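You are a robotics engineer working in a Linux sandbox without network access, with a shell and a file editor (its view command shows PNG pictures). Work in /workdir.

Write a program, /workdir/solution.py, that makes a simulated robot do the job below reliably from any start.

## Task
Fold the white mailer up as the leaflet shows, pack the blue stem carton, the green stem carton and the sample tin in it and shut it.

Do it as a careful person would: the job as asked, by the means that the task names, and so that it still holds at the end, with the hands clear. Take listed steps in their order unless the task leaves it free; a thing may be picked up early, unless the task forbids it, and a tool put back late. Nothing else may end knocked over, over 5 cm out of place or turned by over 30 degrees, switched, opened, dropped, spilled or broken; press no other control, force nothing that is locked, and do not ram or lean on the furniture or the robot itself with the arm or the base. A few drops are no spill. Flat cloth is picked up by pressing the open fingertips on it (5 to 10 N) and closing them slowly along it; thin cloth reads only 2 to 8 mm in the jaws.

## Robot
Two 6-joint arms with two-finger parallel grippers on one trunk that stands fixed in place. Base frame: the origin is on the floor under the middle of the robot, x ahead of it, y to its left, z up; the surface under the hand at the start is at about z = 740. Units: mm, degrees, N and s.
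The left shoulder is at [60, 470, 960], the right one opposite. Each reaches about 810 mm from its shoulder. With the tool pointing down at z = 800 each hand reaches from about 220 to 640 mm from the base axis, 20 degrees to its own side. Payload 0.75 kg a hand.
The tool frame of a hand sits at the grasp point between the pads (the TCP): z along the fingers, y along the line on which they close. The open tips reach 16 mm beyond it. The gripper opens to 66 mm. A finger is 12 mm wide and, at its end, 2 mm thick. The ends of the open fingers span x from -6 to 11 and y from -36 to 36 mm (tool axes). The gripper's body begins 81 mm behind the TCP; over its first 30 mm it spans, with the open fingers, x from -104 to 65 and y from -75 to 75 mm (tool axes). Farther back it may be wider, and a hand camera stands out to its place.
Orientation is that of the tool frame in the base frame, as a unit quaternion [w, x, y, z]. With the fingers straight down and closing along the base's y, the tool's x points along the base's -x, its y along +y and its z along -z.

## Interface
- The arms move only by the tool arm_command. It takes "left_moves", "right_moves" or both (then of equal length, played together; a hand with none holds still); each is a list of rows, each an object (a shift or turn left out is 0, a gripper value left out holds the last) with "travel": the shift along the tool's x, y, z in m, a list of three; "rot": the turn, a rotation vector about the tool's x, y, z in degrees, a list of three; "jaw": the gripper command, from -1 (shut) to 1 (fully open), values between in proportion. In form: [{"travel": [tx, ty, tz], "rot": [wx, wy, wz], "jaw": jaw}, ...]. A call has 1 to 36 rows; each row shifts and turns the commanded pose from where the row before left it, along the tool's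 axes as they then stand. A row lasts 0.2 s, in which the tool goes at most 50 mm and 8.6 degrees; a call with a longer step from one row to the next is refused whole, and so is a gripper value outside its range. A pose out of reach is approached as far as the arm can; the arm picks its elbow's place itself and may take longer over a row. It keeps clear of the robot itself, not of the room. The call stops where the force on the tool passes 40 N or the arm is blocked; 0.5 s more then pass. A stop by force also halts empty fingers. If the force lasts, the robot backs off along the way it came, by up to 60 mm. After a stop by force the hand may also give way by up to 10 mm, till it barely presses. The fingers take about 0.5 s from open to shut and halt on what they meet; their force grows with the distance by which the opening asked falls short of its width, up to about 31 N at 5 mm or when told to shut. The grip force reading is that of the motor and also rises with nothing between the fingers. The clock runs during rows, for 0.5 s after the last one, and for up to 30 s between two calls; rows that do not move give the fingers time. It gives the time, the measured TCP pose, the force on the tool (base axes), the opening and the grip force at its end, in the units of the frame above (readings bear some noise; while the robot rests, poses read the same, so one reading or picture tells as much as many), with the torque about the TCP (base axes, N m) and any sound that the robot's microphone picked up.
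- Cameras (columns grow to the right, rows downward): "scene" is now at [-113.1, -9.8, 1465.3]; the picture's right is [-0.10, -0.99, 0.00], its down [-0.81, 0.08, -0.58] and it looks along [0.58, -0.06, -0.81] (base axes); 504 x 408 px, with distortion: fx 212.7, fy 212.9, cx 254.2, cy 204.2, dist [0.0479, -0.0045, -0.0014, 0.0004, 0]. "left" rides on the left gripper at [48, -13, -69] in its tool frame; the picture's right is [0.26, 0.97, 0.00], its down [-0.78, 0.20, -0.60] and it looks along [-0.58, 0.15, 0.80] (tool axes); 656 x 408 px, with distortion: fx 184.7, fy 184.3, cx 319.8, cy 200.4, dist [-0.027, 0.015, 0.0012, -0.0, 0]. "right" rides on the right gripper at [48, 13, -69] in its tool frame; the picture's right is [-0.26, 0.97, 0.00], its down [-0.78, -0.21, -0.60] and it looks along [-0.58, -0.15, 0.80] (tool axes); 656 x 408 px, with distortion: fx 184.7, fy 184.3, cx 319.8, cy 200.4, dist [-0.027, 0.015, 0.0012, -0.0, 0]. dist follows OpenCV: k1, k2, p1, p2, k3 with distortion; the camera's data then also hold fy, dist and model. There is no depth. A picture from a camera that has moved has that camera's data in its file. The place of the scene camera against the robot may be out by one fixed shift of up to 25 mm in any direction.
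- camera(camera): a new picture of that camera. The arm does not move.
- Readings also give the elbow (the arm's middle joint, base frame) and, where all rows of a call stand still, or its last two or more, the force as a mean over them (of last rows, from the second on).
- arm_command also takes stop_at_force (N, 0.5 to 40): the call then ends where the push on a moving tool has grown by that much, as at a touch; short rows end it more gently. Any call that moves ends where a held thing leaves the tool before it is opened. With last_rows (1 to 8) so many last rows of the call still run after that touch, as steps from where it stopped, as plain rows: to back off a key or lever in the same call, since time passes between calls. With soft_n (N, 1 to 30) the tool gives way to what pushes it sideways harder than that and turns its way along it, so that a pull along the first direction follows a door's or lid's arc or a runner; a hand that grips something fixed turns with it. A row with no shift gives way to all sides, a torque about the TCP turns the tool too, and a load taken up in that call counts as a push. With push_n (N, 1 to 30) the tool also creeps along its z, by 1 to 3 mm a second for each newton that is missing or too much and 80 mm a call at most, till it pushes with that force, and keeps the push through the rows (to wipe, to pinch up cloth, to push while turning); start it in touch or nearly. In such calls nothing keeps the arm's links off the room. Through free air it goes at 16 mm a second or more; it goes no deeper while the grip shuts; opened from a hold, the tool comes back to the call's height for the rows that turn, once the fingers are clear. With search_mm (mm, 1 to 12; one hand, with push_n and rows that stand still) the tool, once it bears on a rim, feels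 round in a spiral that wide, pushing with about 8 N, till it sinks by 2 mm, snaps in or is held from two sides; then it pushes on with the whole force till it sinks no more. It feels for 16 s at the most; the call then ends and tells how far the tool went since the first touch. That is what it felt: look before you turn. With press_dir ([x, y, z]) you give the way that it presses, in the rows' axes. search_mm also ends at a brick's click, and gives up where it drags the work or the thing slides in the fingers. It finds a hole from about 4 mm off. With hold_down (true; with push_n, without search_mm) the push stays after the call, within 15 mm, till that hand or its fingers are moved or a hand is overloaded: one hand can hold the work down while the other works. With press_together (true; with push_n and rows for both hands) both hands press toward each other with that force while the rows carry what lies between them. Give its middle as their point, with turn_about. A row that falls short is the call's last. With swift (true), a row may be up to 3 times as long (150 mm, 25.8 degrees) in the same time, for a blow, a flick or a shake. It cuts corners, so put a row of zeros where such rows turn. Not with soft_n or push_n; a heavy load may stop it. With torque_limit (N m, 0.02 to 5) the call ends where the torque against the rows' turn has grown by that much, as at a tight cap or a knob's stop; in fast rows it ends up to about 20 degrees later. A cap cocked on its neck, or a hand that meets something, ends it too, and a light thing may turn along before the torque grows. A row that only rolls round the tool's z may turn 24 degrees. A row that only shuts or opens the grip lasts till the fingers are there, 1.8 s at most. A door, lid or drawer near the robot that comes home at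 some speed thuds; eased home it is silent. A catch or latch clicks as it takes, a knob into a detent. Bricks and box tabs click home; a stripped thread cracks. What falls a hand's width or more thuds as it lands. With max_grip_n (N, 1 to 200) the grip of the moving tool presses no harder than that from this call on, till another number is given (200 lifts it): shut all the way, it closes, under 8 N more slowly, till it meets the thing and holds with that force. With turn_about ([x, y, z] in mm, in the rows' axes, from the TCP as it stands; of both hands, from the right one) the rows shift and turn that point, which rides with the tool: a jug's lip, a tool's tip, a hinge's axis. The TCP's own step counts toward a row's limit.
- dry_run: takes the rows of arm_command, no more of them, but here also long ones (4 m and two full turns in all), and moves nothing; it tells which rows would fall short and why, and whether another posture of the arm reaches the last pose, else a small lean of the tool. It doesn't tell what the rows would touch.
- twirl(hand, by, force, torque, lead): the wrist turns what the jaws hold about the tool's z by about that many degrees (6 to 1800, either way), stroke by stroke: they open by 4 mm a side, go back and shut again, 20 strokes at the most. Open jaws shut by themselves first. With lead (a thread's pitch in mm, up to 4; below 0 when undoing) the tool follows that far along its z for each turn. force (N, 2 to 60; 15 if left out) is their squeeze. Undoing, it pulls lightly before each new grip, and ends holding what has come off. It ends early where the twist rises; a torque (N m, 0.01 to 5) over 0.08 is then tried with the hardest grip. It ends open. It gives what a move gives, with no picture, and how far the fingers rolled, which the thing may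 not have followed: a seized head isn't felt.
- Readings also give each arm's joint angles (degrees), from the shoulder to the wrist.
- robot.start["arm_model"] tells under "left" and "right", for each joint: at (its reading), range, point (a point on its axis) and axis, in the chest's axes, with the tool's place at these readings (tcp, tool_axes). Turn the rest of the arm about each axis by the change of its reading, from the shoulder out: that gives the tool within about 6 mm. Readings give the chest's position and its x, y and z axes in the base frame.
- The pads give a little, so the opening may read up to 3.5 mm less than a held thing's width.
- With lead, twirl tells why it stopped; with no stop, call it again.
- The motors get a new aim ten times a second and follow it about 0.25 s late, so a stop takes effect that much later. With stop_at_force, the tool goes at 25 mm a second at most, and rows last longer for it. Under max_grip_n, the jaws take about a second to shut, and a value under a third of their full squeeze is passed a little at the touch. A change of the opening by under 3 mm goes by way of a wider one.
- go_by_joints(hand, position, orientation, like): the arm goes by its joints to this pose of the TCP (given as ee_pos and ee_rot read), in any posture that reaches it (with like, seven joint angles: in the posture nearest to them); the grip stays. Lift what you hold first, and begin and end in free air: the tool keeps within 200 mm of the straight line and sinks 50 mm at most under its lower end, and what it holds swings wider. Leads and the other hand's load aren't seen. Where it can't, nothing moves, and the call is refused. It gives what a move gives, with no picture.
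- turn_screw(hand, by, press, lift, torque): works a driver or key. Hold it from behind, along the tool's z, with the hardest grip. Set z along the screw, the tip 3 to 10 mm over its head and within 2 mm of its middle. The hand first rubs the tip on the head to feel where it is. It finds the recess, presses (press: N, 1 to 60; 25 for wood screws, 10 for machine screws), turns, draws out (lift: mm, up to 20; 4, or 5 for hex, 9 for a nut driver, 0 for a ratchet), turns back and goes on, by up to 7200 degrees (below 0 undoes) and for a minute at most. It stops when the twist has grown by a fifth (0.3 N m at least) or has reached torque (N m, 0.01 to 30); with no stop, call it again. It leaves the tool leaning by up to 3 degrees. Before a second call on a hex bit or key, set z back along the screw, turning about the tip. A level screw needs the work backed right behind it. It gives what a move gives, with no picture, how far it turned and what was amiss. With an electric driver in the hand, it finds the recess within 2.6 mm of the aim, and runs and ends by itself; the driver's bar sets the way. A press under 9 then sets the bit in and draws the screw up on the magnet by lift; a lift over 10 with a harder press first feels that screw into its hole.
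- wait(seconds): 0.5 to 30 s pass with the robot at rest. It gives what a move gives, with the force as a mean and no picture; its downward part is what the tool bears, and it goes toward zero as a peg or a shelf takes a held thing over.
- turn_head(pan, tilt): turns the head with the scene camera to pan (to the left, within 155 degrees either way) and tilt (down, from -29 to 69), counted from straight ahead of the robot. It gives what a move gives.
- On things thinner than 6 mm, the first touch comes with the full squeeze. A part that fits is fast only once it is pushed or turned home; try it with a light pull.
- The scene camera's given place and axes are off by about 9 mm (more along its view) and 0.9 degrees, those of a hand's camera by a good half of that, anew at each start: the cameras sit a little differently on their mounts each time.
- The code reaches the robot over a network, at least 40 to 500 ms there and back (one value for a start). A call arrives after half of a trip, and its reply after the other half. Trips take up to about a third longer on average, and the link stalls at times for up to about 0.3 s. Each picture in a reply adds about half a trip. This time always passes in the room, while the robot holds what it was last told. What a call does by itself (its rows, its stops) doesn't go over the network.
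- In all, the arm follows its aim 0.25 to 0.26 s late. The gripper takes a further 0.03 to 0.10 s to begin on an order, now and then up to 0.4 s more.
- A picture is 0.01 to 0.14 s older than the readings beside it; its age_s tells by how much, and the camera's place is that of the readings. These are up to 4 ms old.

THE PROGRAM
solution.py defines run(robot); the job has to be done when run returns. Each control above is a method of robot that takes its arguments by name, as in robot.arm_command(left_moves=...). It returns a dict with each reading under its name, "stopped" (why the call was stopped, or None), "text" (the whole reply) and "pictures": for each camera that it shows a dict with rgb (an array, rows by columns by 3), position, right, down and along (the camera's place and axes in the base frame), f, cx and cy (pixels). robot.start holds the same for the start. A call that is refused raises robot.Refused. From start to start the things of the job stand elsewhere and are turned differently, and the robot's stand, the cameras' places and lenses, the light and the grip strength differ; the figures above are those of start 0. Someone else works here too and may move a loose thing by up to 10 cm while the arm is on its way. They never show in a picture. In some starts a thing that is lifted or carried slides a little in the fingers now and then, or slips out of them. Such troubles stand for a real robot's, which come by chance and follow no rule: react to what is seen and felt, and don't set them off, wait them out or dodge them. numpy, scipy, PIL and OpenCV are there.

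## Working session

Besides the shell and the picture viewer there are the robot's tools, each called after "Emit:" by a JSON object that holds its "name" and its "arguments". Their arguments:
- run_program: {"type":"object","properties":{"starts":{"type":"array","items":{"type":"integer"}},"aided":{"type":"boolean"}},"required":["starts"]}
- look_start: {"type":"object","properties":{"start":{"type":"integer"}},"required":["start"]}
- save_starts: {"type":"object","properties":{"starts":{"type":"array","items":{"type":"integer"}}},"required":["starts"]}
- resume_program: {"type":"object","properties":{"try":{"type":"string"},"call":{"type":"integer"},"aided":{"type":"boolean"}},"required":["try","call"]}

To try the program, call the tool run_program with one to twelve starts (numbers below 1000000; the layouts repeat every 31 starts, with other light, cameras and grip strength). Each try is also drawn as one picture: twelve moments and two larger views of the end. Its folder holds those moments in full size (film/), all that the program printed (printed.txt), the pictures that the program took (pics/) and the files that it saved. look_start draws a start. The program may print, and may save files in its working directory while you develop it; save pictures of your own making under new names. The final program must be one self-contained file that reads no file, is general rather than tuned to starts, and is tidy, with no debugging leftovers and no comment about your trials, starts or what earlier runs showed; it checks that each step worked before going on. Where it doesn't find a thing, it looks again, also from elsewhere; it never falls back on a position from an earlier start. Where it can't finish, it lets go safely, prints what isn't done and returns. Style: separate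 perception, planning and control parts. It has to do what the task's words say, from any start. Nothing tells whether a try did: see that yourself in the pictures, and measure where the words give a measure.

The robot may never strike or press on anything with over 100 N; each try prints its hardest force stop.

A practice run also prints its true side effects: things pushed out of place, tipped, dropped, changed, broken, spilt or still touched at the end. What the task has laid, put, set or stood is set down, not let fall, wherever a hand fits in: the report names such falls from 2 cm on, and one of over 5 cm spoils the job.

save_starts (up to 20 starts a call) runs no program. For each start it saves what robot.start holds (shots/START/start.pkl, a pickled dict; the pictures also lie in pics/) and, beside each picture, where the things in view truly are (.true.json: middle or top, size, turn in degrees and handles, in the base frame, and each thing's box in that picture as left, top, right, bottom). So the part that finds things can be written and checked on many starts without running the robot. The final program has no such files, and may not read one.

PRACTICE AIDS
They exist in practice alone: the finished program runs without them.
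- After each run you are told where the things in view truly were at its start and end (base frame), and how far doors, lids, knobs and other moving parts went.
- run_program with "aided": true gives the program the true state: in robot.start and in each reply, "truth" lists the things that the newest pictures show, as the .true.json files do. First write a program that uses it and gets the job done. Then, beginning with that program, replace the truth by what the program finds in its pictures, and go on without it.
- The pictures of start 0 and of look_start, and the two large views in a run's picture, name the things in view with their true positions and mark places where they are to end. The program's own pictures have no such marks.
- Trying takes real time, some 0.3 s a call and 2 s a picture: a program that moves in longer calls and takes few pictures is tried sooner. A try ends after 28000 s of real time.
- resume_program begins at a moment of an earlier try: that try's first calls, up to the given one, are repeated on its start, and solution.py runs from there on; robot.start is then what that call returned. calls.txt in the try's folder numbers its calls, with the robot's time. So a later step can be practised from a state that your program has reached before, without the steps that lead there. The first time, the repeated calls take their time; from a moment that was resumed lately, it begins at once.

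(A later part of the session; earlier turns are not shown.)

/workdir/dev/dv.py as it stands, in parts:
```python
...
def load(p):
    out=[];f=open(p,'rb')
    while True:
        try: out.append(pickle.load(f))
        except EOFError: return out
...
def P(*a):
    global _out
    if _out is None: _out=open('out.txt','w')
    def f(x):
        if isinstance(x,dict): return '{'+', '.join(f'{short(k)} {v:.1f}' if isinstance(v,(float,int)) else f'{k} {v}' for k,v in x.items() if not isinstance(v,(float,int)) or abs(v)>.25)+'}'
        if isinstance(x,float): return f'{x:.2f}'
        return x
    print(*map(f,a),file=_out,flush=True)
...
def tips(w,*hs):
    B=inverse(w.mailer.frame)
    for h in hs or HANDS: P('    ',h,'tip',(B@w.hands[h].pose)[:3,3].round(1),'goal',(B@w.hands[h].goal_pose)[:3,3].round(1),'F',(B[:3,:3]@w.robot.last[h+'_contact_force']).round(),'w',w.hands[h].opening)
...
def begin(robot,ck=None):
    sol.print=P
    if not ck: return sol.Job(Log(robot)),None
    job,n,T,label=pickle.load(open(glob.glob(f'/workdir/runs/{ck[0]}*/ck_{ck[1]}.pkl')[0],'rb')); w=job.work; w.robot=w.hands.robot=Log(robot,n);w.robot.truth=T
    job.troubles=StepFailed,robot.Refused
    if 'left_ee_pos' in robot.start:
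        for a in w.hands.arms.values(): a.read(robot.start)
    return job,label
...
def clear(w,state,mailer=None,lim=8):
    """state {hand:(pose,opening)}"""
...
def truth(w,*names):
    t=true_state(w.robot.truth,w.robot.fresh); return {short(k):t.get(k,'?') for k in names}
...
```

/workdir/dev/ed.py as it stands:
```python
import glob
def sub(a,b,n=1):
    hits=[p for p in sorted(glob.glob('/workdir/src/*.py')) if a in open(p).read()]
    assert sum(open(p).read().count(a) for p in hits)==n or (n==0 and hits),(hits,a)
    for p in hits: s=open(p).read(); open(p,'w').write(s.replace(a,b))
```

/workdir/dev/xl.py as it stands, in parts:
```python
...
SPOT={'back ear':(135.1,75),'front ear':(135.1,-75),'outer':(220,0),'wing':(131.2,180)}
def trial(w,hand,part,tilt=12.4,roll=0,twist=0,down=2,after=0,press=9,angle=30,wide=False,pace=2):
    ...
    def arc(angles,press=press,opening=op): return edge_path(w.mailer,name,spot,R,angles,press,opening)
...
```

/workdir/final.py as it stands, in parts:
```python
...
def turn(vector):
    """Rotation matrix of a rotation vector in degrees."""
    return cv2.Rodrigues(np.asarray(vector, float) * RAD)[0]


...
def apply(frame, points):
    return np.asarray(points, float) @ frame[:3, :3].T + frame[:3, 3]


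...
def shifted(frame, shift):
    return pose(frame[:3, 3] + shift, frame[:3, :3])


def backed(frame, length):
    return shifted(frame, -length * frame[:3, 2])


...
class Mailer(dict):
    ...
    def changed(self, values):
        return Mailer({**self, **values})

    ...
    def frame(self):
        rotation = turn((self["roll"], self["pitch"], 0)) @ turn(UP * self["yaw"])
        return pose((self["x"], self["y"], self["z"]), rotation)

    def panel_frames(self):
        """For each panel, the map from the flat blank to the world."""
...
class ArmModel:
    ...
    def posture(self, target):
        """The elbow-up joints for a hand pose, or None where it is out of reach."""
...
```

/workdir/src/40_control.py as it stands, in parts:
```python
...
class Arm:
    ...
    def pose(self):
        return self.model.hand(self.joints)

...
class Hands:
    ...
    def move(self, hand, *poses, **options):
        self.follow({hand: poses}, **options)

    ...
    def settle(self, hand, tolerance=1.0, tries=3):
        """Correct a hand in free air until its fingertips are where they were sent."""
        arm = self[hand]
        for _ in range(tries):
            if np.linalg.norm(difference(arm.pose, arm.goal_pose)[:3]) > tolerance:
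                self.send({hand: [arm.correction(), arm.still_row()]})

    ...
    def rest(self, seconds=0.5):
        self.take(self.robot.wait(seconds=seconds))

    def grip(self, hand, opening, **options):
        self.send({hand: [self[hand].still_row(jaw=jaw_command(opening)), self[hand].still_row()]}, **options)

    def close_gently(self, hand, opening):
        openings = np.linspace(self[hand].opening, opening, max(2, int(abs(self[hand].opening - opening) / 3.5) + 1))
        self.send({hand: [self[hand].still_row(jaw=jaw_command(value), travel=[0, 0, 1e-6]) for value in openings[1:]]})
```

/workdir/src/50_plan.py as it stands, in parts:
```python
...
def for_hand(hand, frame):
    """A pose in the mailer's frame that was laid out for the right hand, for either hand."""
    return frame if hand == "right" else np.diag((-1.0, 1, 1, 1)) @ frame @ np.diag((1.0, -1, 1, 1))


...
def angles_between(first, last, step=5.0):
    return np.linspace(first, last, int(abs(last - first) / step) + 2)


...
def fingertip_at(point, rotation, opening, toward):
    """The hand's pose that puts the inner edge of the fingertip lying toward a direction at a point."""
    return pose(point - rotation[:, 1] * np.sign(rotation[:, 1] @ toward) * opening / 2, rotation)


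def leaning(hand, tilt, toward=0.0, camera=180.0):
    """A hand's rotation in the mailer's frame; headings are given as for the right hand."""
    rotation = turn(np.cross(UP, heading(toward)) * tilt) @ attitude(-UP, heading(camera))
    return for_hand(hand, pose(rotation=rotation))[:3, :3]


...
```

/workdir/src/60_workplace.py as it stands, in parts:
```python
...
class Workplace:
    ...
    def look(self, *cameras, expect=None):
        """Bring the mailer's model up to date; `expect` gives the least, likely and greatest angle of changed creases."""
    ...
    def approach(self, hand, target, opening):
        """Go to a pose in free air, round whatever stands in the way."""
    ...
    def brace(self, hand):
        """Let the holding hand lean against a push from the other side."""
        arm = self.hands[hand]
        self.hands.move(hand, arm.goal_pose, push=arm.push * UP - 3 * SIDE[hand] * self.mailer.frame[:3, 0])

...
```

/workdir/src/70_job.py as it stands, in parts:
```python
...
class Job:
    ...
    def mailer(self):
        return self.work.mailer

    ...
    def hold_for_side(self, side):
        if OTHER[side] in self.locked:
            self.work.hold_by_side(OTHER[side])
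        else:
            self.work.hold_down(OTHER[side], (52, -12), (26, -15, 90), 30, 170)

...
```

```bash
cd /workdir && cat dev/xl.py; cat solution.py; cat dev/stub.py; grep -n "def edge_path" -A32 src/50_plan.py; grep -n "def leaning" -A12 src/*.py; cat dev/dv.py
```

```text
from dv import *
SPOT={'back ear':(135.1,75),'front ear':(135.1,-75),'outer':(220,0),'wing':(131.2,180)}
def trial(w,hand,part,tilt=12.4,roll=0,twist=0,down=2,after=0,press=9,angle=30,wide=False,pace=2):
    H=w.hands; name=f'{hand} {part}'; spot=np.multiply(SPOT[part],(SIDE[hand],1))
    R=for_hand(hand,pose(rotation=turn(UP*twist)@turn(X_AXIS*roll)@leaning('right',tilt,0,270)))[:3,:3]
    op=FULL_OPENING-2*(press+3)*(not wide)
    def arc(angles,press=press,opening=op): return edge_path(w.mailer,name,spot,R,angles,press,opening)
    start=arc([0],-3,FULL_OPENING)[0]
    w.approach(hand,shifted(start,50*UP),FULL_OPENING)
    H.move(hand,shifted(start,8*UP),pace=20); H.settle(hand,2.5,2); H.move(hand,start,pace=2.5,push=-down*UP)
    t0=truth(w,name); H.move(hand,*arc([0]),pace=2,push=-down*UP) if wide else H.close_gently(hand,op)
    if after: H.move(hand,start,push=-after*UP); H.rest(1)
    tips(w,hand); t1=truth(w,name)
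    H.move(hand,*arc(angles_between(5,angle)),pace=pace,push=UP); t2=truth(w,name); tips(w,hand)
    H.grip(hand,FULL_OPENING); H.move(hand,shifted(H[hand].goal_pose,30*UP+15*SIDE[hand]*w.mailer.frame[:3,0]))
    P('TRIAL',name,dict(tilt=tilt,roll=roll,twist=twist,down=down,after=after,press=press,wide=wide,pace=pace),*[list(t.values())[0] for t in (t0,t1,t2,truth(w,name))])
    w.look(hand)
import sys; sys.path.insert(0,'/workdir/dev')
from xl import *
def run(robot):
    job,label=begin(robot,('068_start51',92)); w=job.work; H=w.hands
    w.hold_down("left",(10,6),(37,0,180),force=17); w.brace("left")
    trial(w,'right','back ear',tilt=5,angle=44)
    trial(w,'right','front ear',tilt=5,angle=44,wide=True)
    trial(w,'right','wing',tilt=5,angle=44)
    w.park('right'); w.park('left')
    w.hold_down("right",(10,6),(37,0,180),force=17); w.brace("right")
    trial(w,'left','front ear',tilt=8,angle=44)
    trial(w,'left','back ear',tilt=5,angle=44,wide=True)
    trial(w,'left','outer',tilt=6,angle=60,press=8)
import sys; sys.path.insert(0,'/workdir/dev')
from dv import *
def run(robot): go(robot,ck=(),attempts=3)
91:def edge_path(mailer, name, spot, rotation, angles, press, opening):
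92-    """Poses in which the pad of the outer finger carries a panel's free edge along its arc."""
93-    outward = np.cross(UP, PANELS[name].axis)
94-    corner = np.array([-4.9 * np.clip(30 * rotation[2, 0], -1, 1), np.sign(rotation[:, 1] @ outward) * opening / 2, 0])
95-    rotation = mailer.frame[:3, :3] @ rotation
96-    edge = np.r_[spot, -HALF_THICK]
97-    corner[2] = np.clip(apply(mailer.panel_frames()[name], edge)[2] - TABLE_Z, 0, 12) / rotation[2, 2]
98-    frames = [mailer.changed({name: angle}).panel_frames()[name] for angle in angles]
99-    return [pose(apply(frame, edge - press * outward) - rotation @ corner, rotation) for frame in frames]
100-
101-
102-def fingertip_at(point, rotation, opening, toward):
103-    """The hand's pose that puts the inner edge of the fingertip lying toward a direction at a point."""
104-    return pose(point - rotation[:, 1] * np.sign(rotation[:, 1] @ toward) * opening / 2, rotation)
105-
106-
107-def leaning(hand, tilt, toward=0.0, camera=180.0):
108-    """A hand's rotation in the mailer's frame; headings are given as for the right hand."""
109-    rotation = turn(np.cross(UP, heading(toward)) * tilt) @ attitude(-UP, heading(camera))
110-    return for_hand(hand, pose(rotation=rotation))[:3, :3]
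111-
112-
113-def pressing(mailer, hand, spot, rotation, opening):
114-    """The hand's pose with its fingertips on the flat card; the spot is given as for the right hand."""
115-    lowest = (finger_points(opening) @ rotation[2]).min()
116-    return mailer.frame @ pose((SIDE[hand] * spot[0], spot[1], HALF_THICK - lowest), rotation)
117-
118-
119-@functools.cache
120-def panel_points(name):
121-    panel = PANELS[name]
122-    low, high = panel.outline.min(0) + 3, panel.outline.max(0)
123-    grid = cuboid(np.arange(low[0], high[0], 8), np.arange(low[1], high[1], 8), [0])
src/50_plan.py:107:def leaning(hand, tilt, toward=0.0, camera=180.0):
src/50_plan.py-108-    """A hand's rotation in the mailer's frame; headings are given as for the right hand."""
src/50_plan.py-109-    rotation = turn(np.cross(UP, heading(toward)) * tilt) @ attitude(-UP, heading(camera))
src/50_plan.py-110-    return for_hand(hand, pose(rotation=rotation))[:3, :3]
src/50_plan.py-111-
src/50_plan.py-112-
src/50_plan.py-113-def pressing(mailer, hand, spot, rotation, opening):
src/50_plan.py-114-    """The hand's pose with its fingertips on the flat card; the spot is given as for the right hand."""
src/50_plan.py-115-    lowest = (finger_points(opening) @ rotation[2]).min()
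src/50_plan.py-116-    return mailer.frame @ pose((SIDE[hand] * spot[0], spot[1], HALF_THICK - lowest), rotation)
src/50_plan.py-117-
src/50_plan.py-118-
src/50_plan.py-119-@functools.cache
"""dev harness: loads src/*.py as module `sol`, logs calls, keeps checkpoints"""
import traceback,sys,glob,types,pickle,os,time,numpy as np
np.set_printoptions(suppress=True,linewidth=200,precision=2)
sol=types.ModuleType('sol');sys.modules['sol']=sol
for f in sorted(glob.glob('/workdir/src/*.py')): exec(compile(open(f).read(),f,'exec'),sol.__dict__)
globals().update({k:v for k,v in sol.__dict__.items() if not k.startswith('__')})
def load(p):
    out=[];f=open(p,'rb')
    while True:
        try: out.append(pickle.load(f))
        except EOFError: return out
class Log:
    def __init__(s,robot,n=0):
        s.r=robot; s.start=robot.start; s.Refused=robot.Refused; s.f=open('log.pkl','wb'); pickle.dump(('start',{},robot.start),s.f); s.last=robot.start; s.n=n; s.truth={}; s.w=None; s.fresh=set(); s.seen=set()
    def note(s,name,**k):
        pickle.dump(('note',dict(name=name,n=s.n,**k),None),s.f); s.f.flush()
    def __getattr__(s,n):
        def f(**k):
            r=getattr(s.r,n)(**k); s.n+=1; pickle.dump((n,dict(k,n=s.n),r),s.f); s.f.flush()
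            if 'left_ee_pos' in r: s.last=r
            if r.get('stopped'): P('STOP',s.n,r['stopped'][:95])
            for l in r['text'].split('\n'):
                if n!='camera' and not l.startswith(('time','left_','right_','chest','head ','stop','left joints','right joints')): P('  >>',s.n,l)
            if r.get('truth'):
                s.fresh={t['name'] for t in r['truth']}; s.seen|=s.fresh; s.truth.update({t['name']:t for t in r['truth']})
            return r
        return f
_out=None
def P(*a):
    global _out
    if _out is None: _out=open('out.txt','w')
    def f(x):
        if isinstance(x,dict): return '{'+', '.join(f'{short(k)} {v:.1f}' if isinstance(v,(float,int)) else f'{k} {v}' for k,v in x.items() if not isinstance(v,(float,int)) or abs(v)>.25)+'}'
        if isinstance(x,float): return f'{x:.2f}'
        return x
    print(*map(f,a),file=_out,flush=True)
def short(k): return k.replace('left ','L').replace('right ','R').replace('front ear','fe').replace('back ear','be')
TN={'front':'front wall','back':'back wall','lid':'lid','tuck':'tuck flap'}
for s_ in HANDS: TN.update({f'{s_} front ear':f'{s_} front ear',f'{s_} back ear':f'{s_} back ear',f'{s_} wing':f'{s_} lid wing',f'{s_} outer':f'{s_} outer wall',f'{s_} top':f'{s_} wall top',f'{s_} inner':f'{s_} inner wall'})
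def true_state(T,only=None):
    m={}
    if 'white mailer' in T:
        t=T['white mailer'];m.update(x=t['centre'][0],y=t['centre'][1],yaw=t['yaw'],dz=t['centre'][2]-741.5 if t['centre'][2]>742 else 0,tilt=t['tilt'])
    for k,n in TN.items():
        n='white mailer '+n
        if n in T and (only is None or n in only): m[k]=T[n]['now']
    return m
def tell(w,label=''):
    r=w.robot;P(r.n,label,'t',r.last['time'],true_state(r.truth,r.fresh))
    r.note('state',label=label,truth=true_state(r.truth),mailer=dict(w.mailer or {}),arms={h:(a.model,a.joints,a.opening) for h,a in w.hands.arms.items()})
def tips(w,*hs):
    B=inverse(w.mailer.frame)
    for h in hs or HANDS: P('    ',h,'tip',(B@w.hands[h].pose)[:3,3].round(1),'goal',(B@w.hands[h].goal_pose)[:3,3].round(1),'F',(B[:3,:3]@w.robot.last[h+'_contact_force']).round(),'w',w.hands[h].opening)
def save(job,label=''):
    w=job.work; r=w.robot;w.robot=w.hands.robot=None; t=job.troubles; job.troubles=None
    pickle.dump((job,r.n,r.truth,label),open(f'ck_{r.n}.pkl','wb'));w.robot=w.hands.robot=r; job.troubles=t
def begin(robot,ck=None):
    sol.print=P
    if not ck: return sol.Job(Log(robot)),None
    job,n,T,label=pickle.load(open(glob.glob(f'/workdir/runs/{ck[0]}*/ck_{ck[1]}.pkl')[0],'rb')); w=job.work; w.robot=w.hands.robot=Log(robot,n);w.robot.truth=T
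    job.troubles=StepFailed,robot.Refused
    if 'left_ee_pos' in robot.start:
        for a in w.hands.arms.values(): a.read(robot.start)
    return job,label
def go(robot,ck=None,until=None,attempts=None):
    job,label=begin(robot,ck); steps=list(job.steps()); r=job.work.robot; t0=time.time()
    if attempts: sol.ATTEMPTS=attempts
    while label and steps[0][0]!=label: steps.pop(0)
    try:
        for what,done,action,*args in steps:
            if until and until in what: save(job,what); P('#',r.n,'UNTIL',what); return job
            def check():
                ok=done()
                if not ok: save(job,what); P('#',r.n,what,f't{r.last.get("time",0):.0f} real{time.time()-t0:.0f}')
                return ok
            job.do(what,check,action,*args)
        job.free_hands(); P('#',r.n,'ALL DONE',f't{r.last.get("time",0):.0f} real{time.time()-t0:.0f}')
    except Exception as e:
        P('#',r.n,'EXC',repr(e),[f'{os.path.basename(t.filename)}:{t.lineno}' for t in traceback.extract_tb(e.__traceback__)])
    return job
_recover=sol.Job.recover
def recover(self):
    P('  at',[f'{t.name}:{t.lineno}' for t in traceback.extract_tb(sys.exc_info()[2]) if 'src' in t.filename]); _recover(self)
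sol.Job.recover=recover
_view=sol.Workplace.view
def view(self,camera,*a,**k):
    v=_view(self,camera,*a,**k);r=self.robot
    r.note('view',cam=camera,camera=v.camera,spread=v.spread,truth=true_state(r.truth),fresh=true_state(r.truth,r.fresh),mailer=dict(self.mailer or {}),arms={h:(a.model,a.joints,a.opening) for h,a in self.hands.arms.items()});return v
sol.Workplace.view=view

_take=sol.Hands.take
def take(self,reply):
    r=_take(self,reply)
    if hasattr(self.robot,'note'): self.robot.note('servo',truth=true_state(self.robot.truth),d={h:(a.goal.copy(),a.aim.copy(),a.way.copy(),a.joints.copy(),a.push.copy(),a.opening) for h,a in self.arms.items()})
    return r
sol.Hands.take=take

# ---- clearance helpers
from scipy.spatial import ConvexHull
def planes(b): return np.unique(ConvexHull(b).equations.round(5),axis=0)
def sdf(b,p): e=planes(b); return (p@e[:,:3].T+e[:,3]).max(1)
def dense(b,n=7):
    s=np.linspace(0,1,n)[:,None,None,None]; return (s*b[:,None]+(1-s)*b[None]).reshape(-1,3)
PP={}
for i_,(n_,p_) in enumerate(PANELS.items()):
    lo,hi=p_.outline.min(0),p_.outline.max(0); g=cuboid(np.arange(lo[0],hi[0],3),np.arange(lo[1],hi[1],3),[0])
    PP[n_]=np.r_[g[p_.outside_by(g)<0],EDGES.points[EDGES.panel==i_]]
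BN=['f-','f+','r-','r+','rail','wrist','mount','cam','fore','upper']
PLATFORM=cuboid((-300,200),(-700,700),(600,833))
def clear(w,state,mailer=None,lim=8):
    """state {hand:(pose,opening)}"""
    out=[];bl={}
    for h in HANDS:
        a=w.hands[h]
        if h in state:
            j=a.model.posture(state[h][0])
            if j is None: out.append(f'{h} UNREACHABLE'); continue
            if a.model.margin(j)<8 or abs(j[4])<12: out.append(f'{h} joints {j.round()}')
            bl[h]=a.model.blocks(j,state[h][1])
        else: bl[h]=a.model.blocks(a.joints,a.opening)
    for h in bl:
        if h not in state: continue
        for n,b in zip(BN[:9],bl[h]):
            if n[0]!='f' or n=='fore':
                if b[:,2].min()-TABLE_Z<lim: out.append(f'{h[0]}.{n}-table {b[:,2].min()-TABLE_Z:.0f}')
            d=sdf(PLATFORM,dense(b)).min()
            if d<lim+8: out.append(f'{h[0]}.{n}-platform {d:.0f}')
            for pn,f in (mailer or w.mailer).panel_frames().items():
                d=sdf(b,apply(f,PP[pn])).min()-1.5
                if d<(lim if n[:2] not in('f-','f+') else 2): out.append(f'{h[0]}.{n}-{short(pn)} {d:.0f}')
    if len(bl)==2:
        d=min((min(sdf(a,dense(b)).min(),sdf(b,dense(a)).min()),m,n) for m,a in zip(BN[:9],bl['left']) for n,b in zip(BN[:9],bl['right']))
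        if d[0]<25: out.append(f'l.{d[1]}-r.{d[2]} {d[0]:.0f}')
    return '; '.join(out)
def truth(w,*names):
    t=true_state(w.robot.truth,w.robot.fresh); return {short(k):t.get(k,'?') for k in names}
def mir(h,T): return T if h=='right' else np.diag((-1,1,1,1.))@T@np.diag((1,-1,1,1.))
def fin(p,R,op,toward): return pose(np.array(p,float)-R[:,1]*np.sign(R[:,1]@toward)*op/2-R[:,0]*np.clip(R[:,0]@toward*30,-1,1)*4.9,R)
def ftip(w,h,toward):
    T=inverse(w.mailer.frame)@w.hands[h].pose; return (T[:3,3]+T[:3,1]*np.sign(T[:3,1]@toward)*w.hands[h].opening/2+T[:3,0]*np.clip(T[:3,0]@toward*10,-1,1)*4.9).round(1)
def sync(w):
    t=true_state(w.robot.truth); w.mailer=w.mailer.changed({k:v for k,v in t.items() if k in CREASES})
_route=sol.Surroundings.route
def route(self,target,opening,detours):
    r=_route(self,target,opening,detours); s=self.shortfall(r,opening)
    if s>4: P('  !! route short',self.arm.name,round(s),len(r))
    return r
sol.Surroundings.route=route
_spot=sol.Workplace.spot
def spot(self,hand,thing,*a):
    ok=_spot(self,hand,thing,*a); t=self.robot.truth.get(thing.name); p=thing.place
    P(self.robot.n,'spot',thing.name[0],f'{p[0,3]:.0f},{p[1,3]:.0f},{wrapped(bearing(p[:3,0]),180):.0f}' if ok else 'NONE',*([f'true {t["centre"][0]:.0f},{t["centre"][1]:.0f},{wrapped(t["yaw"],180):.0f} z{t["centre"][2]:.0f}'+(f' TILT {t["tilt"]}' if t['tilt'] else '')] if t else []))
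    return ok
sol.Workplace.spot=spot
_look=sol.Workplace.look
def look(self,*cams,**k):
    r=self.robot; before=dict(self.mailer); r.seen=set(); f=_look(self,*cams,**k); t=true_state(r.truth,r.seen); M=self.mailer
    r.note('look',before=before,kw=k,after=dict(M)); ex=k.get('expect') or {}
    P(r.n,f'look {f.agreement:.2f} @{M["x"]:.0f},{M["y"]:.0f},{M["yaw"]:.1f}',*([f'err {M["x"]-t["x"]:.0f},{M["y"]-t["y"]:.0f},{M["yaw"]-t["yaw"]:.0f}'+(f' TILT {t["tilt"]}' if t['tilt'] else '')] if 'x' in t else []),
      *[f'{short(n)} {M[n]:.0f}'+('' if f.confirms(n) else '?')+(f'(TRUE {t[n]:.0f})' if abs(t.get(n,M[n])-M[n])>3 else '') for n in CREASES if n in ex or abs(t.get(n,M[n])-M[n])>3 or abs(M[n]-before[n])>3])
    return f
sol.Workplace.look=look
_play=sol.Hands.play
def play(self,joint_paths,*a,**k):
    msg=set()
    for h,p in joint_paths.items():
        p=np.array([self[h].goal]+list(p))
        if abs(np.diff(p,axis=0)).max()>14: msg.add(f'{h} joint step {abs(np.diff(p,axis=0)).max(0).round()} pitch {abs(p[:,4]).min():.0f}')
        if p[:,2].min()<-56: msg.add(f'{h} far {p[:,2].min():.0f}')
    if msg: P('  !!',self.robot.n+1,*msg)
    return _play(self,joint_paths,*a,**k)
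sol.Hands.play=play

_sh=sol.Job.slide_home
def slide_home_(self,l):
    if self.laid_straight: P('  RECENTRE',self.work.robot.n,{k:self.mailer[k] for k in HOME})
    _sh(self,l)
sol.Job.slide_home=slide_home_
```

```bash
cd /workdir && cat src/40_control.py
```

```text
# ======================================================================
# Control: soft arms that follow paths of the true fingertips
# ======================================================================

JOINT_STIFFNESS = np.array([4.0, 4.6, 4.0, 0.8, 1.5, 0.5])  # N m per degree
FINEST_STEP = np.array([0.06, 0.1, 0.15, 0.3, 0.25, 0.5])  # degrees
TRIM_RANGE = np.array([10.0, 20.0, 5.0, 2.0, 2.0, 2.0])  # degrees of travel over which a trim fades
FINEST_JAW_STEP = 3.2
ROWS_PER_CALL = 36
FAST, STEADY, SLOW = 36.0, 12.0, 5.0  # mm per row


def reported_tool(reply, hand):
    w, x, y, z = reply[f"{hand}_ee_rot"]
    return pose(reply[f"{hand}_ee_pos"], Rotation.from_quat((x, y, z, w)).as_matrix())


def jaw_command(opening):
    return float(np.clip(2 * opening / FULL_OPENING - 1, -1, 1))


class Arm:
    """One arm's readings and commands; it aims ahead of the sag and friction of its joints."""

    def __init__(self, hand, start):
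        self.name = hand
        shoulder = np.add(start["chest position"], start["arm_model"][hand]["point"][1])
        mount = inverse(reported_tool(start, hand) @ TOOL_TO_TIP) @ reported_camera(start["pictures"][hand])
        self.model = ArmModel(shoulder, mount)
        self.mirror = np.sign(start["arm_model"][hand]["axis"][0][2])
        # How far each joint rests beyond its aim after it went down (first row) or up.
        self.lag_table = np.array([(0.18, 0.0, 0.55, 0.4, 0.45, 0.3), (-0.18, 0.5, -0.3, -0.2, -0.15, -0.3)])
        self.lag_samples = []
        self.read(start)
        self.restart()

    def read(self, reply):
        waist, shoulder, _, elbow, roll, pitch, twist = reply[f"{self.name}_joint angles"]
        joints = np.array([waist * self.mirror, shoulder, elbow - 90, roll * self.mirror, pitch, twist * self.mirror])
        hand, jacobian = self.model.jacobian(joints, 0 * self.model.errors)
        miss = difference(reported_tool(reply, self.name) @ TOOL_TO_TIP, hand)
        self.joints = joints + np.linalg.solve(jacobian.T @ jacobian + 4 * np.eye(6), jacobian.T @ miss)
        self.opening, self.force = reply[f"{self.name}_grip_width"], np.array(reply[f"{self.name}_contact_force"])

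    def restart(self):
        self.aim, self.goal = self.joints.copy(), self.joints.copy()
        self.way, self.push, self.trim = np.zeros(6), np.zeros(3), np.zeros((2, 6))

    @property
    def pose(self):
        return self.model.hand(self.joints)

    @property
    def goal_pose(self):
        return self.model.hand(self.goal)

    @property
    def is_slack(self):
        """Whether the hand has ceased to bear on what it should press."""
        return np.linalg.norm(self.push) > 10 and -self.force @ self.push < 0.4 * self.push @ self.push

    def lifting_lag(self, joints):
        return np.array([0, 0.25 * self.model.weight_torques(joints)[1], 0, 0, 0, 0])

    def learn_lag(self):
        """Refine the lag table after a move through free air."""
        lag = self.joints - self.aim - self.lifting_lag(self.joints) * (self.way < 0)
        self.lag_samples = self.lag_samples or [self.lag_table.copy()] * 2
        self.lag_samples.append(np.where([self.way < -0.99, self.way > 0.99], lag, np.nan))
        middle = np.nanmedian(self.lag_samples, 0)
        self.lag_table = np.nanmean(np.clip(self.lag_samples, middle - 0.5, middle + 0.5), 0)

    def correction(self):
        """The command row that takes out what the last move through free air has missed."""
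        wanted = self.goal
        jacobian = self.model.jacobian(wanted)[1] * np.repeat((1.0, 0.5), 3)[:, None]
        miss = np.linalg.solve(jacobian.T @ jacobian + 2 * np.eye(6), jacobian.T @ jacobian @ (self.joints - wanted))
        self.trim += np.where([self.way < -0.99, self.way > 0.99], miss, 0)
        self.goal = np.where(np.abs(miss) > FINEST_STEP, wanted + miss, wanted)
        return self.row_to(self.aim_for(wanted, self.push))

    def aim_for(self, joints, push):
        """The aim that brings the arm to these joints while it pushes with a force."""
        self.way = np.clip(self.way + (joints - self.goal) / 0.08, -1, 1)
        self.trim *= np.exp(-np.abs(joints - self.goal) / TRIM_RANGE)
        down, up = self.lag_table + self.trim + (self.lifting_lag(joints), np.zeros(6))
        lag = (up + down) / 2 + self.way * (up - down) / 2
        torques = self.model.jacobian(joints)[1][:3].T @ push / RAD / 1000
        self.goal, self.push = joints, push
        return np.clip(joints - lag + torques / JOINT_STIFFNESS, *JOINT_RANGE.T)

    def rows_needed(self, aim):
        step = difference(self.model.tool_as_read(aim), self.model.tool_as_read(self.aim))
        return int(max(np.linalg.norm(step[:3]) / 46, np.linalg.norm(step[3:]) / 8)) + 1

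    def row_to(self, aim):
        """A command row, with the aim that it ends at."""
        step = inverse(self.model.tool_as_read(self.aim)) @ self.model.tool_as_read(aim)
        self.aim = aim
        return {"travel": (step[:3, 3] / 1000).tolist(), "rot": turn_vector(step[:3, :3]).tolist()}, aim

    def still_row(self, **orders):
        return orders, self.aim


class Hands:
    """Moves one hand or both along straight lines between poses."""

    def __init__(self, robot):
        self.robot = robot
        self.arms = {hand: Arm(hand, robot.start) for hand in HANDS}
        self.clicks = 0

    def __getitem__(self, hand):
        return self.arms[hand]

    def take(self, reply):
        for arm in self.arms.values():
            arm.read(reply)
        self.clicks += "".join(re.findall(r"heard: .*", reply["text"])).count("click")
        return reply

    def send(self, rows, **options):
        """Play rows for one hand or both.

        Card that slides out of the jaws stops the rows, and so may a jolt at a
        hand that only holds the work down; neither is a reason to give up.
        """
        done, count, jolts = 0, len(next(iter(rows.values()))), 0
        while done < count:
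            moves = {f"{hand}_moves": [row for row, _ in part[done:done + ROWS_PER_CALL]] for hand, part in rows.items()}
            reply = self.take(self.robot.arm_command(**moves, **options))
            stopped = reply["stopped"]
            if stopped and "held thing" not in stopped:
                jolts += 1
                holders = [arm for hand, arm in self.arms.items() if hand not in rows and f"{hand} hand" in stopped and arm.push.any()]
                if not holders or jolts > 2:
                    self.stand_still()
                    raise StepFailed("a hand met more force than it may")
                holders[0].aim = holders[0].aim_for(holders[0].goal, 0.8 * holders[0].push)
            row = re.search(r"row (\d+)", stopped or "")
            done = min(count, done + (int(row[1]) if row else ROWS_PER_CALL))
            self.aim_at({hand: arm.aim for hand, arm in self.arms.items() if hand not in rows and (stopped or arm.is_slack)})
            if stopped or "out of reach" in reply["text"]:
                self.aim_at({hand: part[done - 1][1] for hand, part in rows.items()})

    def stand_still(self):
        for arm in self.arms.values():
            arm.restart()
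            arm.aim = arm.aim_for(arm.joints, np.zeros(3))
        self.aim_at({hand: arm.aim for hand, arm in self.arms.items()})

    def aim_at(self, aims):
        """Absolute commands, which make the commanded poses known again; tell whether they were all taken."""
        for _ in range(3):
            replies = [self.go_by_joints(self[hand], aim) for hand, aim in aims.items()]
            if not any(reply and reply["stopped"] for reply in replies):
                return all(replies)
        return False

    def go_by_joints(self, arm, aim):
        tool = arm.model.tool_as_read(aim)
        x, y, z, w = Rotation.from_matrix(tool[:3, :3]).as_quat().tolist()
        waist, shoulder, elbow, roll, pitch, twist = (aim * (arm.mirror, 1, 1, arm.mirror, 1, arm.mirror)).tolist()
        try:
            return self.take(self.robot.go_by_joints(hand=arm.name, position=tool[:3, 3].tolist(), orientation=[w, x, y, z],
                                                     like=[waist, shoulder, 0, elbow + 90, roll, pitch, twist]))
        except self.robot.Refused:
            return None

    def play(self, joint_paths, pushes=None, opening=None, **options):
        """Lead the hands through their lists of joints, with one opening or with one for each step."""
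        rows = {hand: [] for hand in joint_paths}
        steps = list(zip(*joint_paths.values()))
        openings, ordered = np.broadcast_to(np.array(opening, float), len(steps)), np.inf
        for index, together in enumerate(steps):
            push = np.zeros(3) if pushes is None else pushes[index]
            aims = {hand: self[hand].aim_for(joints, push) for hand, joints in zip(rows, together)}
            count = max(self[hand].rows_needed(aim) for hand, aim in aims.items())
            for hand, aim in aims.items():
                rows[hand] += map(self[hand].row_to, np.linspace(self[hand].aim, aim, count + 1)[1:])
            if abs(openings[index] - ordered) > FINEST_JAW_STEP:
                ordered = openings[index]
                for hand in rows:
                    rows[hand][-count][0]["jaw"] = jaw_command(ordered)
        self.send(rows, **options)

    def follow(self, paths, pace=STEADY, push=(0, 0, 0), opening=None, **options):
        """Lead the hands through their lists of poses; push and opening are given once or for each pose."""
        joint_paths = {hand: [self[hand].goal] for hand in paths}
        waypoints = list(zip(*paths.values()))
        first = self[next(iter(paths))]
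        pushes, arrivals = [first.push], [0]
        for targets, force in zip(waypoints, np.broadcast_to(push, (len(waypoints), 3))):
            starts = [self[hand].model.hand(joint_paths[hand][-1]) for hand in paths]
            steps = [difference(target, start) for target, start in zip(targets, starts)]
            count = int(max(max(np.linalg.norm(step[:3]) / pace, np.linalg.norm(step[3:]) / 4.5) for step in steps)) + 1
            pushes += [pushes[-1] + (force - pushes[-1]) * min(1, index / min(count, 3)) for index in range(1, count + 1)]
            arrivals.append(arrivals[-1] + count)
            for hand, start, step in zip(paths, starts, steps):
                for index in range(1, count + 1):
                    model = self[hand].model
                    joints = model.within_range(model.solve(nudged(start, step * index / count), joint_paths[hand][-1]))
                    if joints is None:
                        raise StepFailed(f"the {hand} hand cannot reach that far")
                    joint_paths[hand].append(joints)
        if np.ndim(opening):
            opening = np.interp(np.arange(1, len(pushes)), arrivals, np.r_[first.opening, opening])
        self.play({hand: path[1:] for hand, path in joint_paths.items()}, pushes[1:], opening, **options)

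    def move(self, hand, *poses, **options):
        self.follow({hand: poses}, **options)

    def swing(self, hand, route, opening=None):
        """Go through free air by way of the given postures."""
        arm = self[hand]
        in_step = self.aim_at({hand: arm.aim})  # small errors of the rows add up
        self.play({hand: arm.model.joint_path(route, 28.0, 5.5)[1:] + [route[-1]] * 2}, opening=opening)
        if in_step:
            arm.learn_lag()
        else:
            self.aim_at({hand: arm.aim})

    def settle(self, hand, tolerance=1.0, tries=3):
        """Correct a hand in free air until its fingertips are where they were sent."""
        arm = self[hand]
        for _ in range(tries):
            if np.linalg.norm(difference(arm.pose, arm.goal_pose)[:3]) > tolerance:
                self.send({hand: [arm.correction(), arm.still_row()]})

    def lean_on(self, hand, force):
        """Press with a steady force where the hand stands.  At rest the joints' friction fades."""
        arm = self[hand]
        arm.way, arm.trim = 0 * arm.way, 0 * arm.trim
        self.play({hand: [arm.goal] * 5}, np.linspace(arm.push, force, 4)[[1, 2, 3, 3, 3]])

    def restart_at(self, hand, target):
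        arm = self[hand]
        joints = arm.model.posture(target)
        way = np.sign(joints - arm.joints)
        self.aim_at({hand: joints})
        arm.restart()
        arm.aim, arm.way = joints, way

    def rest(self, seconds=0.5):
        self.take(self.robot.wait(seconds=seconds))

    def grip(self, hand, opening, **options):
        self.send({hand: [self[hand].still_row(jaw=jaw_command(opening)), self[hand].still_row()]}, **options)

    def close_gently(self, hand, opening):
        openings = np.linspace(self[hand].opening, opening, max(2, int(abs(self[hand].opening - opening) / 3.5) + 1))
        self.send({hand: [self[hand].still_row(jaw=jaw_command(value), travel=[0, 0, 1e-6]) for value in openings[1:]]})
```

```bash
cd /workdir && ls runs | tail -8; cat o; cat runs/074*/out.txt | tail -40; grep -h TRIAL runs/07[0-3]*/out.txt
```

```text
068_start57
068_start58
069_start51
070_start51
071_start56
072_start56
073_start51
074_start51
#!/bin/bash
d=$(ls -d /workdir/runs/* | tail -1); n=$(basename $d | cut -d_ -f1); for d in /workdir/runs/${n}_*; do echo "== $d"; cat $d/out.txt; done; date +%T
96 look 0.99 @383,-11,-90.0 err 1,-5,-1
     right tip [113.5  76.1   0.2] goal [105.2  75.    1.3] F [ 12. -10.  11.] w 43.70
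     right tip [95.4 75.6 30.4] goal [94.6 75.1 29.3] F [ 0.  0. -6.] w 41.90
TRIAL right back ear {tilt 5.0, down 2.0, press 9.0, pace 2.0} 0.00 0.00 8.90 8.90
108 look 0.90 @387,-11,-89.1 err 2,-4,-1 Rbe 1(TRUE 9)
     right tip [102.8 -75.1   0.8] goal [ 93.2 -75.    1.3] F [ 21. -11.  13.] w 65.90
     right tip [ 95.  -74.8  28.3] goal [ 82.7 -75.   30.4] F [17. -7. -0.] w 66.20
TRIAL right front ear {tilt 5.0, down 2.0, press 9.0, wide 1.0, pace 2.0} 0.10 0.00 33.20 12.80
117 look 0.82 @386,-11,-88.9 err 1,-4,-1 Rfe 0?(TRUE 13) Rbe 1?(TRUE 9)
TRIAL right front ear {tilt 5.0, down 2.0} 0.10 0.00 32.50 10.40
TRIAL right back ear {tilt 12.4, down 2.0, after 15.0} 0.10 -0.00 0.00 0.00
TRIAL left front ear {tilt 28.0, down 2.0} 0.20 -0.00 0.00 0.00
TRIAL left back ear {tilt 12.4, roll 12.0, down 5.0} 0.00 -0.00 3.40 3.40
```

```bash
cd /workdir && cd dev && python3 - <<'E'
from ed import sub
sub('''        if first < 3:
            self.hands.close_gently(hand, FULL_OPENING - 2 * (press + 3))
            self.hands.move(hand, *arc(angles_between(5, 12)), pace=2, push=UP)
            self.hands.rest(2 * SETTING_TIME)
            self.hands.move(hand, start, pace=2.5, push=-2 * UP)
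            self.hands.close_gently(hand, FULL_OPENING)
''','')
sub('''presses against it.

        A small lift, held for a while, first leaves the edge high enough for the fingertip to get under it.
        """''','''presses against it."""''')
E
cd ..; cat > solution.py <<'E'
import sys; sys.path.insert(0,'/workdir/dev')
from xl import *
def run(robot):
    job,label=begin(robot,('068_start56',334)); w=job.work; H=w.hands
    job.hold_for_side('left'); w.brace('right')
    w.look('left','scene')
    trial(w,'left','outer',tilt=5,angle=80,press=9)
    P(truth(w,'left outer','left top','left inner','back','front'))
E
cat runs/072*/out.txt | head -40
```

```text
344 look 0.92 @390,-15,-93.2 err -2,2,1 front 91 back 87
     left tip [-190.7    0.3   83.6] goal [-190.8   -0.    84.7] F [ -8. -12.   1.] w 65.70
{'Louter': -0.0, 'Ltop': -0.1, 'Linner': 0.1}
348 look 0.93 @390,-14,-93.2 err -2,3,1
     left tip [-189.6   -0.1   14.2] goal [-190.7   -0.    12.2] F [3. 2. 5.] w 65.70
{'Louter': -0.0, 'Ltop': -0.1, 'Linner': 0.1}
     left tip [-190.7   -1.     5.8] goal [-190.8   -0.     4.2] F [ 0.  1. 10.] w 65.50
{'Louter': -0.0, 'Ltop': -0.1, 'Linner': 0.1}
     left tip [-196.4   -0.3    3.4] goal [-190.8   -0.     4.2] F [-6. -2. 11.] w 45.60
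{'Louter': -0.1, 'Ltop': -0.1, 'Linner': 0.0}
     left tip [-193.6    1.2   26.3] goal [-188.1   -0.    29. ] F [-6. -2. -9.] w 45.40
{'Louter': 4.4, 'Ltop': 6.0, 'Linner': 5.6}
     left tip [-195.6    1.4    3.4] goal [-190.8   -0.     4.2] F [-2.  3. 10.] w 45.10
{'Louter': -0.0, 'Ltop': -0.0, 'Linner': -0.0}
     left tip [-190.4    1.2    5.9] goal [-190.8   -0.     4.2] F [5. 1. 2.] w 64.70
{'Louter': 0.0, 'Ltop': -0.0, 'Linner': -0.0}
     left tip [-196.6    3.4    5. ] goal [-190.8   -0.     4.2] F [3. 6. 1.] w 43.90
{'Louter': 0.0, 'Ltop': -0.0, 'Linner': -0.0}
     left tip [-89.5  -0.  127.7] goal [-89.8  -0.  126.3] F [-11. -12.  -1.] w 43.90
{'Louter': '?', 'Ltop': '?', 'Linner': '?'}
     left tip [-89.    0.3 127.8] goal [-89.8  -0.  126.3] F [-1. -1.  3.] w 65.70
{'Louter': '?', 'Ltop': '?', 'Linner': '?'}
364 look 0.88 @391,-16,-93.8 err -1,1,0 Louter -0
     left tip [-188.8   -0.5   87.1] goal [-190.8   -0.    84.7] F [3. 2. 6.] w 65.70
{'Louter': 0.2, 'Ltop': -0.0, 'Linner': -0.0}
367 look 0.93 @391,-16,-93.7 err -1,1,0
     left tip [-189.2    1.3   15.7] goal [-190.8   -0.    12.8] F [3. 4. 5.] w 65.70
{'Louter': 0.2, 'Ltop': -0.0, 'Linner': -0.0}
     left tip [-190.    -0.2   11.4] goal [-190.8   -0.    12.8] F [2. 2. 5.] w 65.70
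{'Louter': 0.2, 'Ltop': -0.0, 'Linner': -0.0}
     left tip [-192.3   -1.7    5.5] goal [-190.8   -0.     4.8] F [-1. -1. 12.] w 65.70
{'Louter': 0.2, 'Ltop': -0.0, 'Linner': -0.0}
     left tip [-198.9   -0.9    3.5] goal [-190.8   -0.     4.8] F [-7. -3. 14.] w 45.60
{'Louter': 0.2, 'Ltop': -0.0, 'Linner': -0.0}
     left tip [-194.4    0.8   25.4] goal [-188.1   -0.    29. ] F [-8. -4. -9.] w 45.40
{'Louter': 2.9, 'Ltop': 7.2, 'Linner': 6.9}
     left tip [-196.8    1.2    3.4] goal [-190.8   -0.     4.8] F [-2.  2. 11.] w 44.70
{'Louter': -0.0, 'Ltop': 0.1, 'Linner': 0.2}
     left tip [-191.5    0.7    5.7] goal [-190.8   -0.     4.8] F [6. 2. 3.] w 64.50
{'Louter': 0.0, 'Ltop': 0.1, 'Linner': 0.2}
```

Emit:
{"name": "resume_program", "arguments": {"try": "068_start56", "call": 334, "aided": true}}

```text
start 56: the program ran to its end; ended at 811 s after 15 calls; force stops 0; side effects: stem mailer right roll is still touched; picture: runs/075_start56/film.png
truly, at the start (base frame, mm): white mailer middle [342.0, -164.0, 741.0], turned -62.0 degrees; blue stem carton middle [423.0, 106.0, 749.0], turned 28.0 degrees; white mailer inside top [345.0, -162.0, 743.0], turned -62.0 degrees; green stem carton middle [316.0, -405.0, 749.0], turned 17.0 degrees; sample tin middle [541.0, -327.0, 748.0], turned -107.0 degrees; white mailer left wall top middle [270.0, -27.0, 741.0], turned to 0.0 degrees (shut 90.0, open 0.0); white mailer left inner wall middle [254.0, 3.0, 741.0], turned to 0.0 degrees (shut 90.0, open 0.0); white mailer left outer wall middle [286.0, -58.0, 741.0], turned to -0.0 degrees (shut 90.0, open 0.0); white mailer left back ear middle [366.0, -29.0, 741.0], turned to 0.0 degrees (shut 90.0, open 0.0); white mailer left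 front ear middle [217.0, -107.0, 741.0], turned to -0.0 degrees (shut 90.0, open 0.0); white mailer left lid wing middle [445.0, 3.0, 741.0], turned to 0.0 degrees (shut 90.0, open 0.0); white mailer back wall middle [418.0, -124.0, 741.0], turned to -0.0 degrees (shut 90.0, open 0.0); white mailer front wall middle [266.0, -204.0, 741.0], turned to 0.0 degrees (shut 90.0, open 0.0); white mailer lid middle [492.0, -85.0, 741.0], turned to -0.0 degrees (shut 90.0, open 0.0); white mailer right front ear middle [318.0, -299.0, 741.0], turned to -0.0 degrees (shut 90.0, open 0.0); white mailer right inner wall middle [430.0, -332.0, 741.0], turned to 0.0 degrees (shut 90.0, open 0.0)
truly, at the end (base frame, mm): white mailer middle [391.0, -17.0, 741.0], turned -93.0 degrees; blue stem carton middle [563.0, 168.0, 749.0], turned 0.0 degrees; white mailer inside top [395.0, -17.0, 743.0], turned -93.0 degrees; green stem carton middle [316.0, -405.0, 749.0], turned 17.0 degrees; sample tin middle [541.0, -327.0, 748.0], turned -107.0 degrees; white mailer right wall top middle [386.0, -101.0, 805.0], turned to 80.5 degrees (shut 90.0, open 0.0); white mailer right front ear middle [354.0, -100.0, 773.0], turned to 90.0 degrees (shut 90.0, open 0.0); white mailer right inner wall middle [386.0, -97.0, 775.0], turned to 98.7 degrees (shut 90.0, open 0.0); white mailer right outer wall middle [386.0, -105.0, 773.0], turned to 90.4 degrees (shut 90.0, open 0.0); white mailer right back ear middle [418.0, -103.0, 773.0], turned to 90.0 degrees (shut 90.0, open 0.0); white mailer left lid wing middle [455.0, 80.0, 857.0], turned to 0.8 degrees (shut 90.0, open 0.0); white mailer right lid wing middle [444.0, -120.0, 857.0], turned to 0.5 degrees (shut 90.0, open 0.0); white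 mailer front wall middle [334.0, -14.0, 773.0], turned to 85.9 degrees (shut 90.0, open 0.0); white mailer tuck flap middle [453.0, -20.0, 937.0], turned to 0.7 degrees (shut 90.0, open 0.0); white mailer lid middle [450.0, -20.0, 857.0], turned to 0.8 degrees (shut 90.0, open 0.0); white mailer back wall middle [446.0, -20.0, 773.0], turned to 86.9 degrees (shut 90.0, open 0.0)
truly, parts that move: white mailer left wall top turns from 90 (shut) to 0 (open) degrees: 0 at the start, -0.1 to 0 on the way, -0.1 at the end; white mailer left inner wall turns from 90 (shut) to 0 (open) degrees: 0 at the start, 0 to 0.1 on the way, -0 at the end; white mailer left outer wall turns from 90 (shut) to 0 (open) degrees: -0 at the start, -0 to 0.8 on the way, 0.8 at the end; white mailer left back ear turns from 90 (shut) to 0 (open) degrees: 0 at the start, 0 to 82.7 on the way, 82.7 at the end; white mailer left front ear turns from 90 (shut) to 0 (open) degrees: -0 at the start, -0 to 96.9 on the way, 96.8 at the end; white mailer left lid wing turns from 90 (shut) to 0 (open) degrees: 0 at the start, 0 to 0.8 on the way, 0.8 at the end; white mailer back wall turns from 90 (shut) to 0 (open) degrees: -0 at the start, -0 to 86.9 on the way, 86.9 at the end; white mailer front wall turns from 90 (shut) to 0 (open) degrees: 0 at the start, 0 to 85.9 on the way, 85.9 at the end
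```

```bash
cd /workdir && ./o
```

```text
== /workdir/runs/075_start56
337 look 0.92 @388,-14,-91.9 err -2,2,0
     left tip [-201.3   -0.9   -0.3] goal [-190.1   -0.     1.4] F [-9. -1. 20.] w 45.10
     left tip [-89.9  -0.2 122. ] goal [-90.2  -0.  122.4] F [-15. -12.  -1.] w 42.20
TRIAL left outer {tilt 5.0, down 2.0, press 9.0, pace 2.0} -0.00 -0.00 ? ?
349 look 0.75 @389,-14,-92.7 err -2,3,0
{Louter ?, Ltop ?, Linner ?, back 86.9, front 85.9}
03:00:02
```

```bash
cd /workdir && cat >> dev/xl.py <<'E'

def wpose(m,hand,name,spot,angle,tilt,twist,roll,press,op,depth=0):
    R=m.frame[:3,:3]@for_hand(hand,pose(rotation=turn(X_AXIS*roll)@turn(UP*twist)@leaning('right',tilt,0,270)))[:3,:3]
    out=SIDE[hand]*X_AXIS
    p=apply(m.changed({name:angle}).panel_frames()[name],np.r_[spot,-HALF_THICK]-press*out)
    return backed(fingertip_at(p,R,op,m.frame[:3,:3]@out),-depth)
def walk(w,hand,part,tilt=6,twist=-8,roll=-16,press=8,low=4,angle=60,pace=2,down=2,trace=False):
    H=w.hands; name=f'{hand} {part}'; spot=np.multiply(SPOT[part],(SIDE[hand],1)); op=FULL_OPENING-2*(press+3)
    names=[name]+([f'{hand} top',f'{hand} inner'] if part=='outer' else [])
    def at(a,tw,ro,press=press,op=op): return wpose(w.mailer,hand,name,spot,a,tilt,tw,ro,press,op)
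    def show(): tips(w,hand); P('      ',truth(w,*names))
    start=at(0,twist,0,-3,FULL_OPENING)
    w.approach(hand,shifted(start,50*UP),FULL_OPENING)
    H.move(hand,shifted(start,8*UP),pace=20); H.settle(hand,2.5,2); H.move(hand,start,pace=2.5,push=-down*UP)
    H.close_gently(hand,op); show()
    seq=[at(low,twist,0),at(low,twist,roll),at(low,-twist,roll),at(low+5,-twist,roll/2)]
    if trace:
        for s in seq: H.move(hand,s,pace=pace,push=UP); show()
        seq=[]
    H.move(hand,*seq,*[at(a,-twist/2,0) for a in angles_between(low+15,angle)],pace=pace,push=UP); show()
    H.grip(hand,FULL_OPENING); H.move(hand,shifted(H[hand].goal_pose,30*UP+(70 if part=='outer' else 15)*SIDE[hand]*w.mailer.frame[:3,0]))
    P('TRIAL',name,dict(tilt=tilt,roll=roll,twist=twist,press=press,low=low),truth(w,*names))
    w.look(hand,'scene',expect={name:(-1,20,60)})
    return w.mailer[name]
E
cat > dev/t40.py <<'E'
from xl import *
import pickle
for run,n,cases in (('068_start56',334,[('left','outer'),('right','outer')]),('068_start51',92,[('right','back ear'),('right','front ear')])):
    job=pickle.load(open(f'/workdir/runs/{run}/ck_{n}.pkl','rb'))[0]; w=job.work
    for h,part in cases:
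        for tw,ro in ((-8,0),(-8,-16),(8,-16),(8,16),(-8,16)):
            T=wpose(w.mailer,h,f'{h} {part}',np.multiply(SPOT[part],(SIDE[h],1)),6,6,tw,ro,8,44)
            print(h,part,tw,ro,w.hands[h].model.posture(T).round(),clear(w,{h:(T,44)}))
E
cd dev; python3 t40.py
```

```text
left outer -8 0 [-40.  34.  10.  -5.  41. -42.] 
left outer -8 -16 [-35.  42.  -4. -13.  61. -35.] l.rail-Lwing -4
left outer 8 -16 [-36.  42.  -5. -14.  63. -19.] l.rail-Lwing 5
left outer 8 16 [-45.  29.  22.  15.  23. -46.] 
left outer -8 16 [-45.  29.  22.  18.  22. -65.] 
right outer -8 0 [37. 30. 18.  7. 39. 41.] 
right outer -8 -16 [32. 37.  5. 16. 59. 33.] r.rail-Rwing -4
right outer 8 -16 [32. 38.  5. 17. 60. 16.] r.rail-Rwing 5
right outer 8 16 [ 43.  26.  28. -17.  22.  51.] 
right outer -8 16 [ 43.  26.  28. -21.  21.  70.] 
right back ear -8 0 [ 40.  48. -17.   7.  53.  45.] r.f--Rbe 1
right back ear -8 -16 [ 36.  59. -37.  16.  76.  40.] r.f--Rbe 0
right back ear 8 -16 [ 36.  59. -37.  17.  77.  24.] r.f--Rbe 0
right back ear 8 16 [44. 41. -2. -8. 34. 43.] r.f--Rbe 0
right back ear -8 16 [ 44.  41.  -2. -11.  33.  61.] r.f--Rbe 0
right front ear -8 0 [53. 32. 15.  7. 36. 57.] r.f--Rfe 1
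right front ear -8 -16 [47. 39.  5. 21. 53. 43.] r.f--Rfe -0
right front ear 8 -16 [47. 39.  4. 22. 54. 27.] r.f--Rfe 0
right front ear 8 16 [ 60.  29.  23. -21.  25.  70.] r.f--Rfe 0; r.cam-platform 12
right front ear -8 16 [ 60.  29.  23. -25.  24.  90.] r.f--Rfe 0
```

```bash
cd /workdir && cat > solution.py <<'E'
import sys; sys.path.insert(0,'/workdir/dev')
from xl import *
def run(robot):
    job,label=begin(robot,('068_start56',334)); w=job.work; H=w.hands
    job.hold_for_side('left'); w.brace('right')
    w.look('left','scene')
    for k in (dict(twist=8,roll=16,press=7,trace=True),dict(twist=8,roll=16,press=5,low=3),dict(twist=-6,roll=-12,press=7)):
        if walk(w,'left','outer',angle=80,**k)>15: break
E
```

```text
(no output)
```

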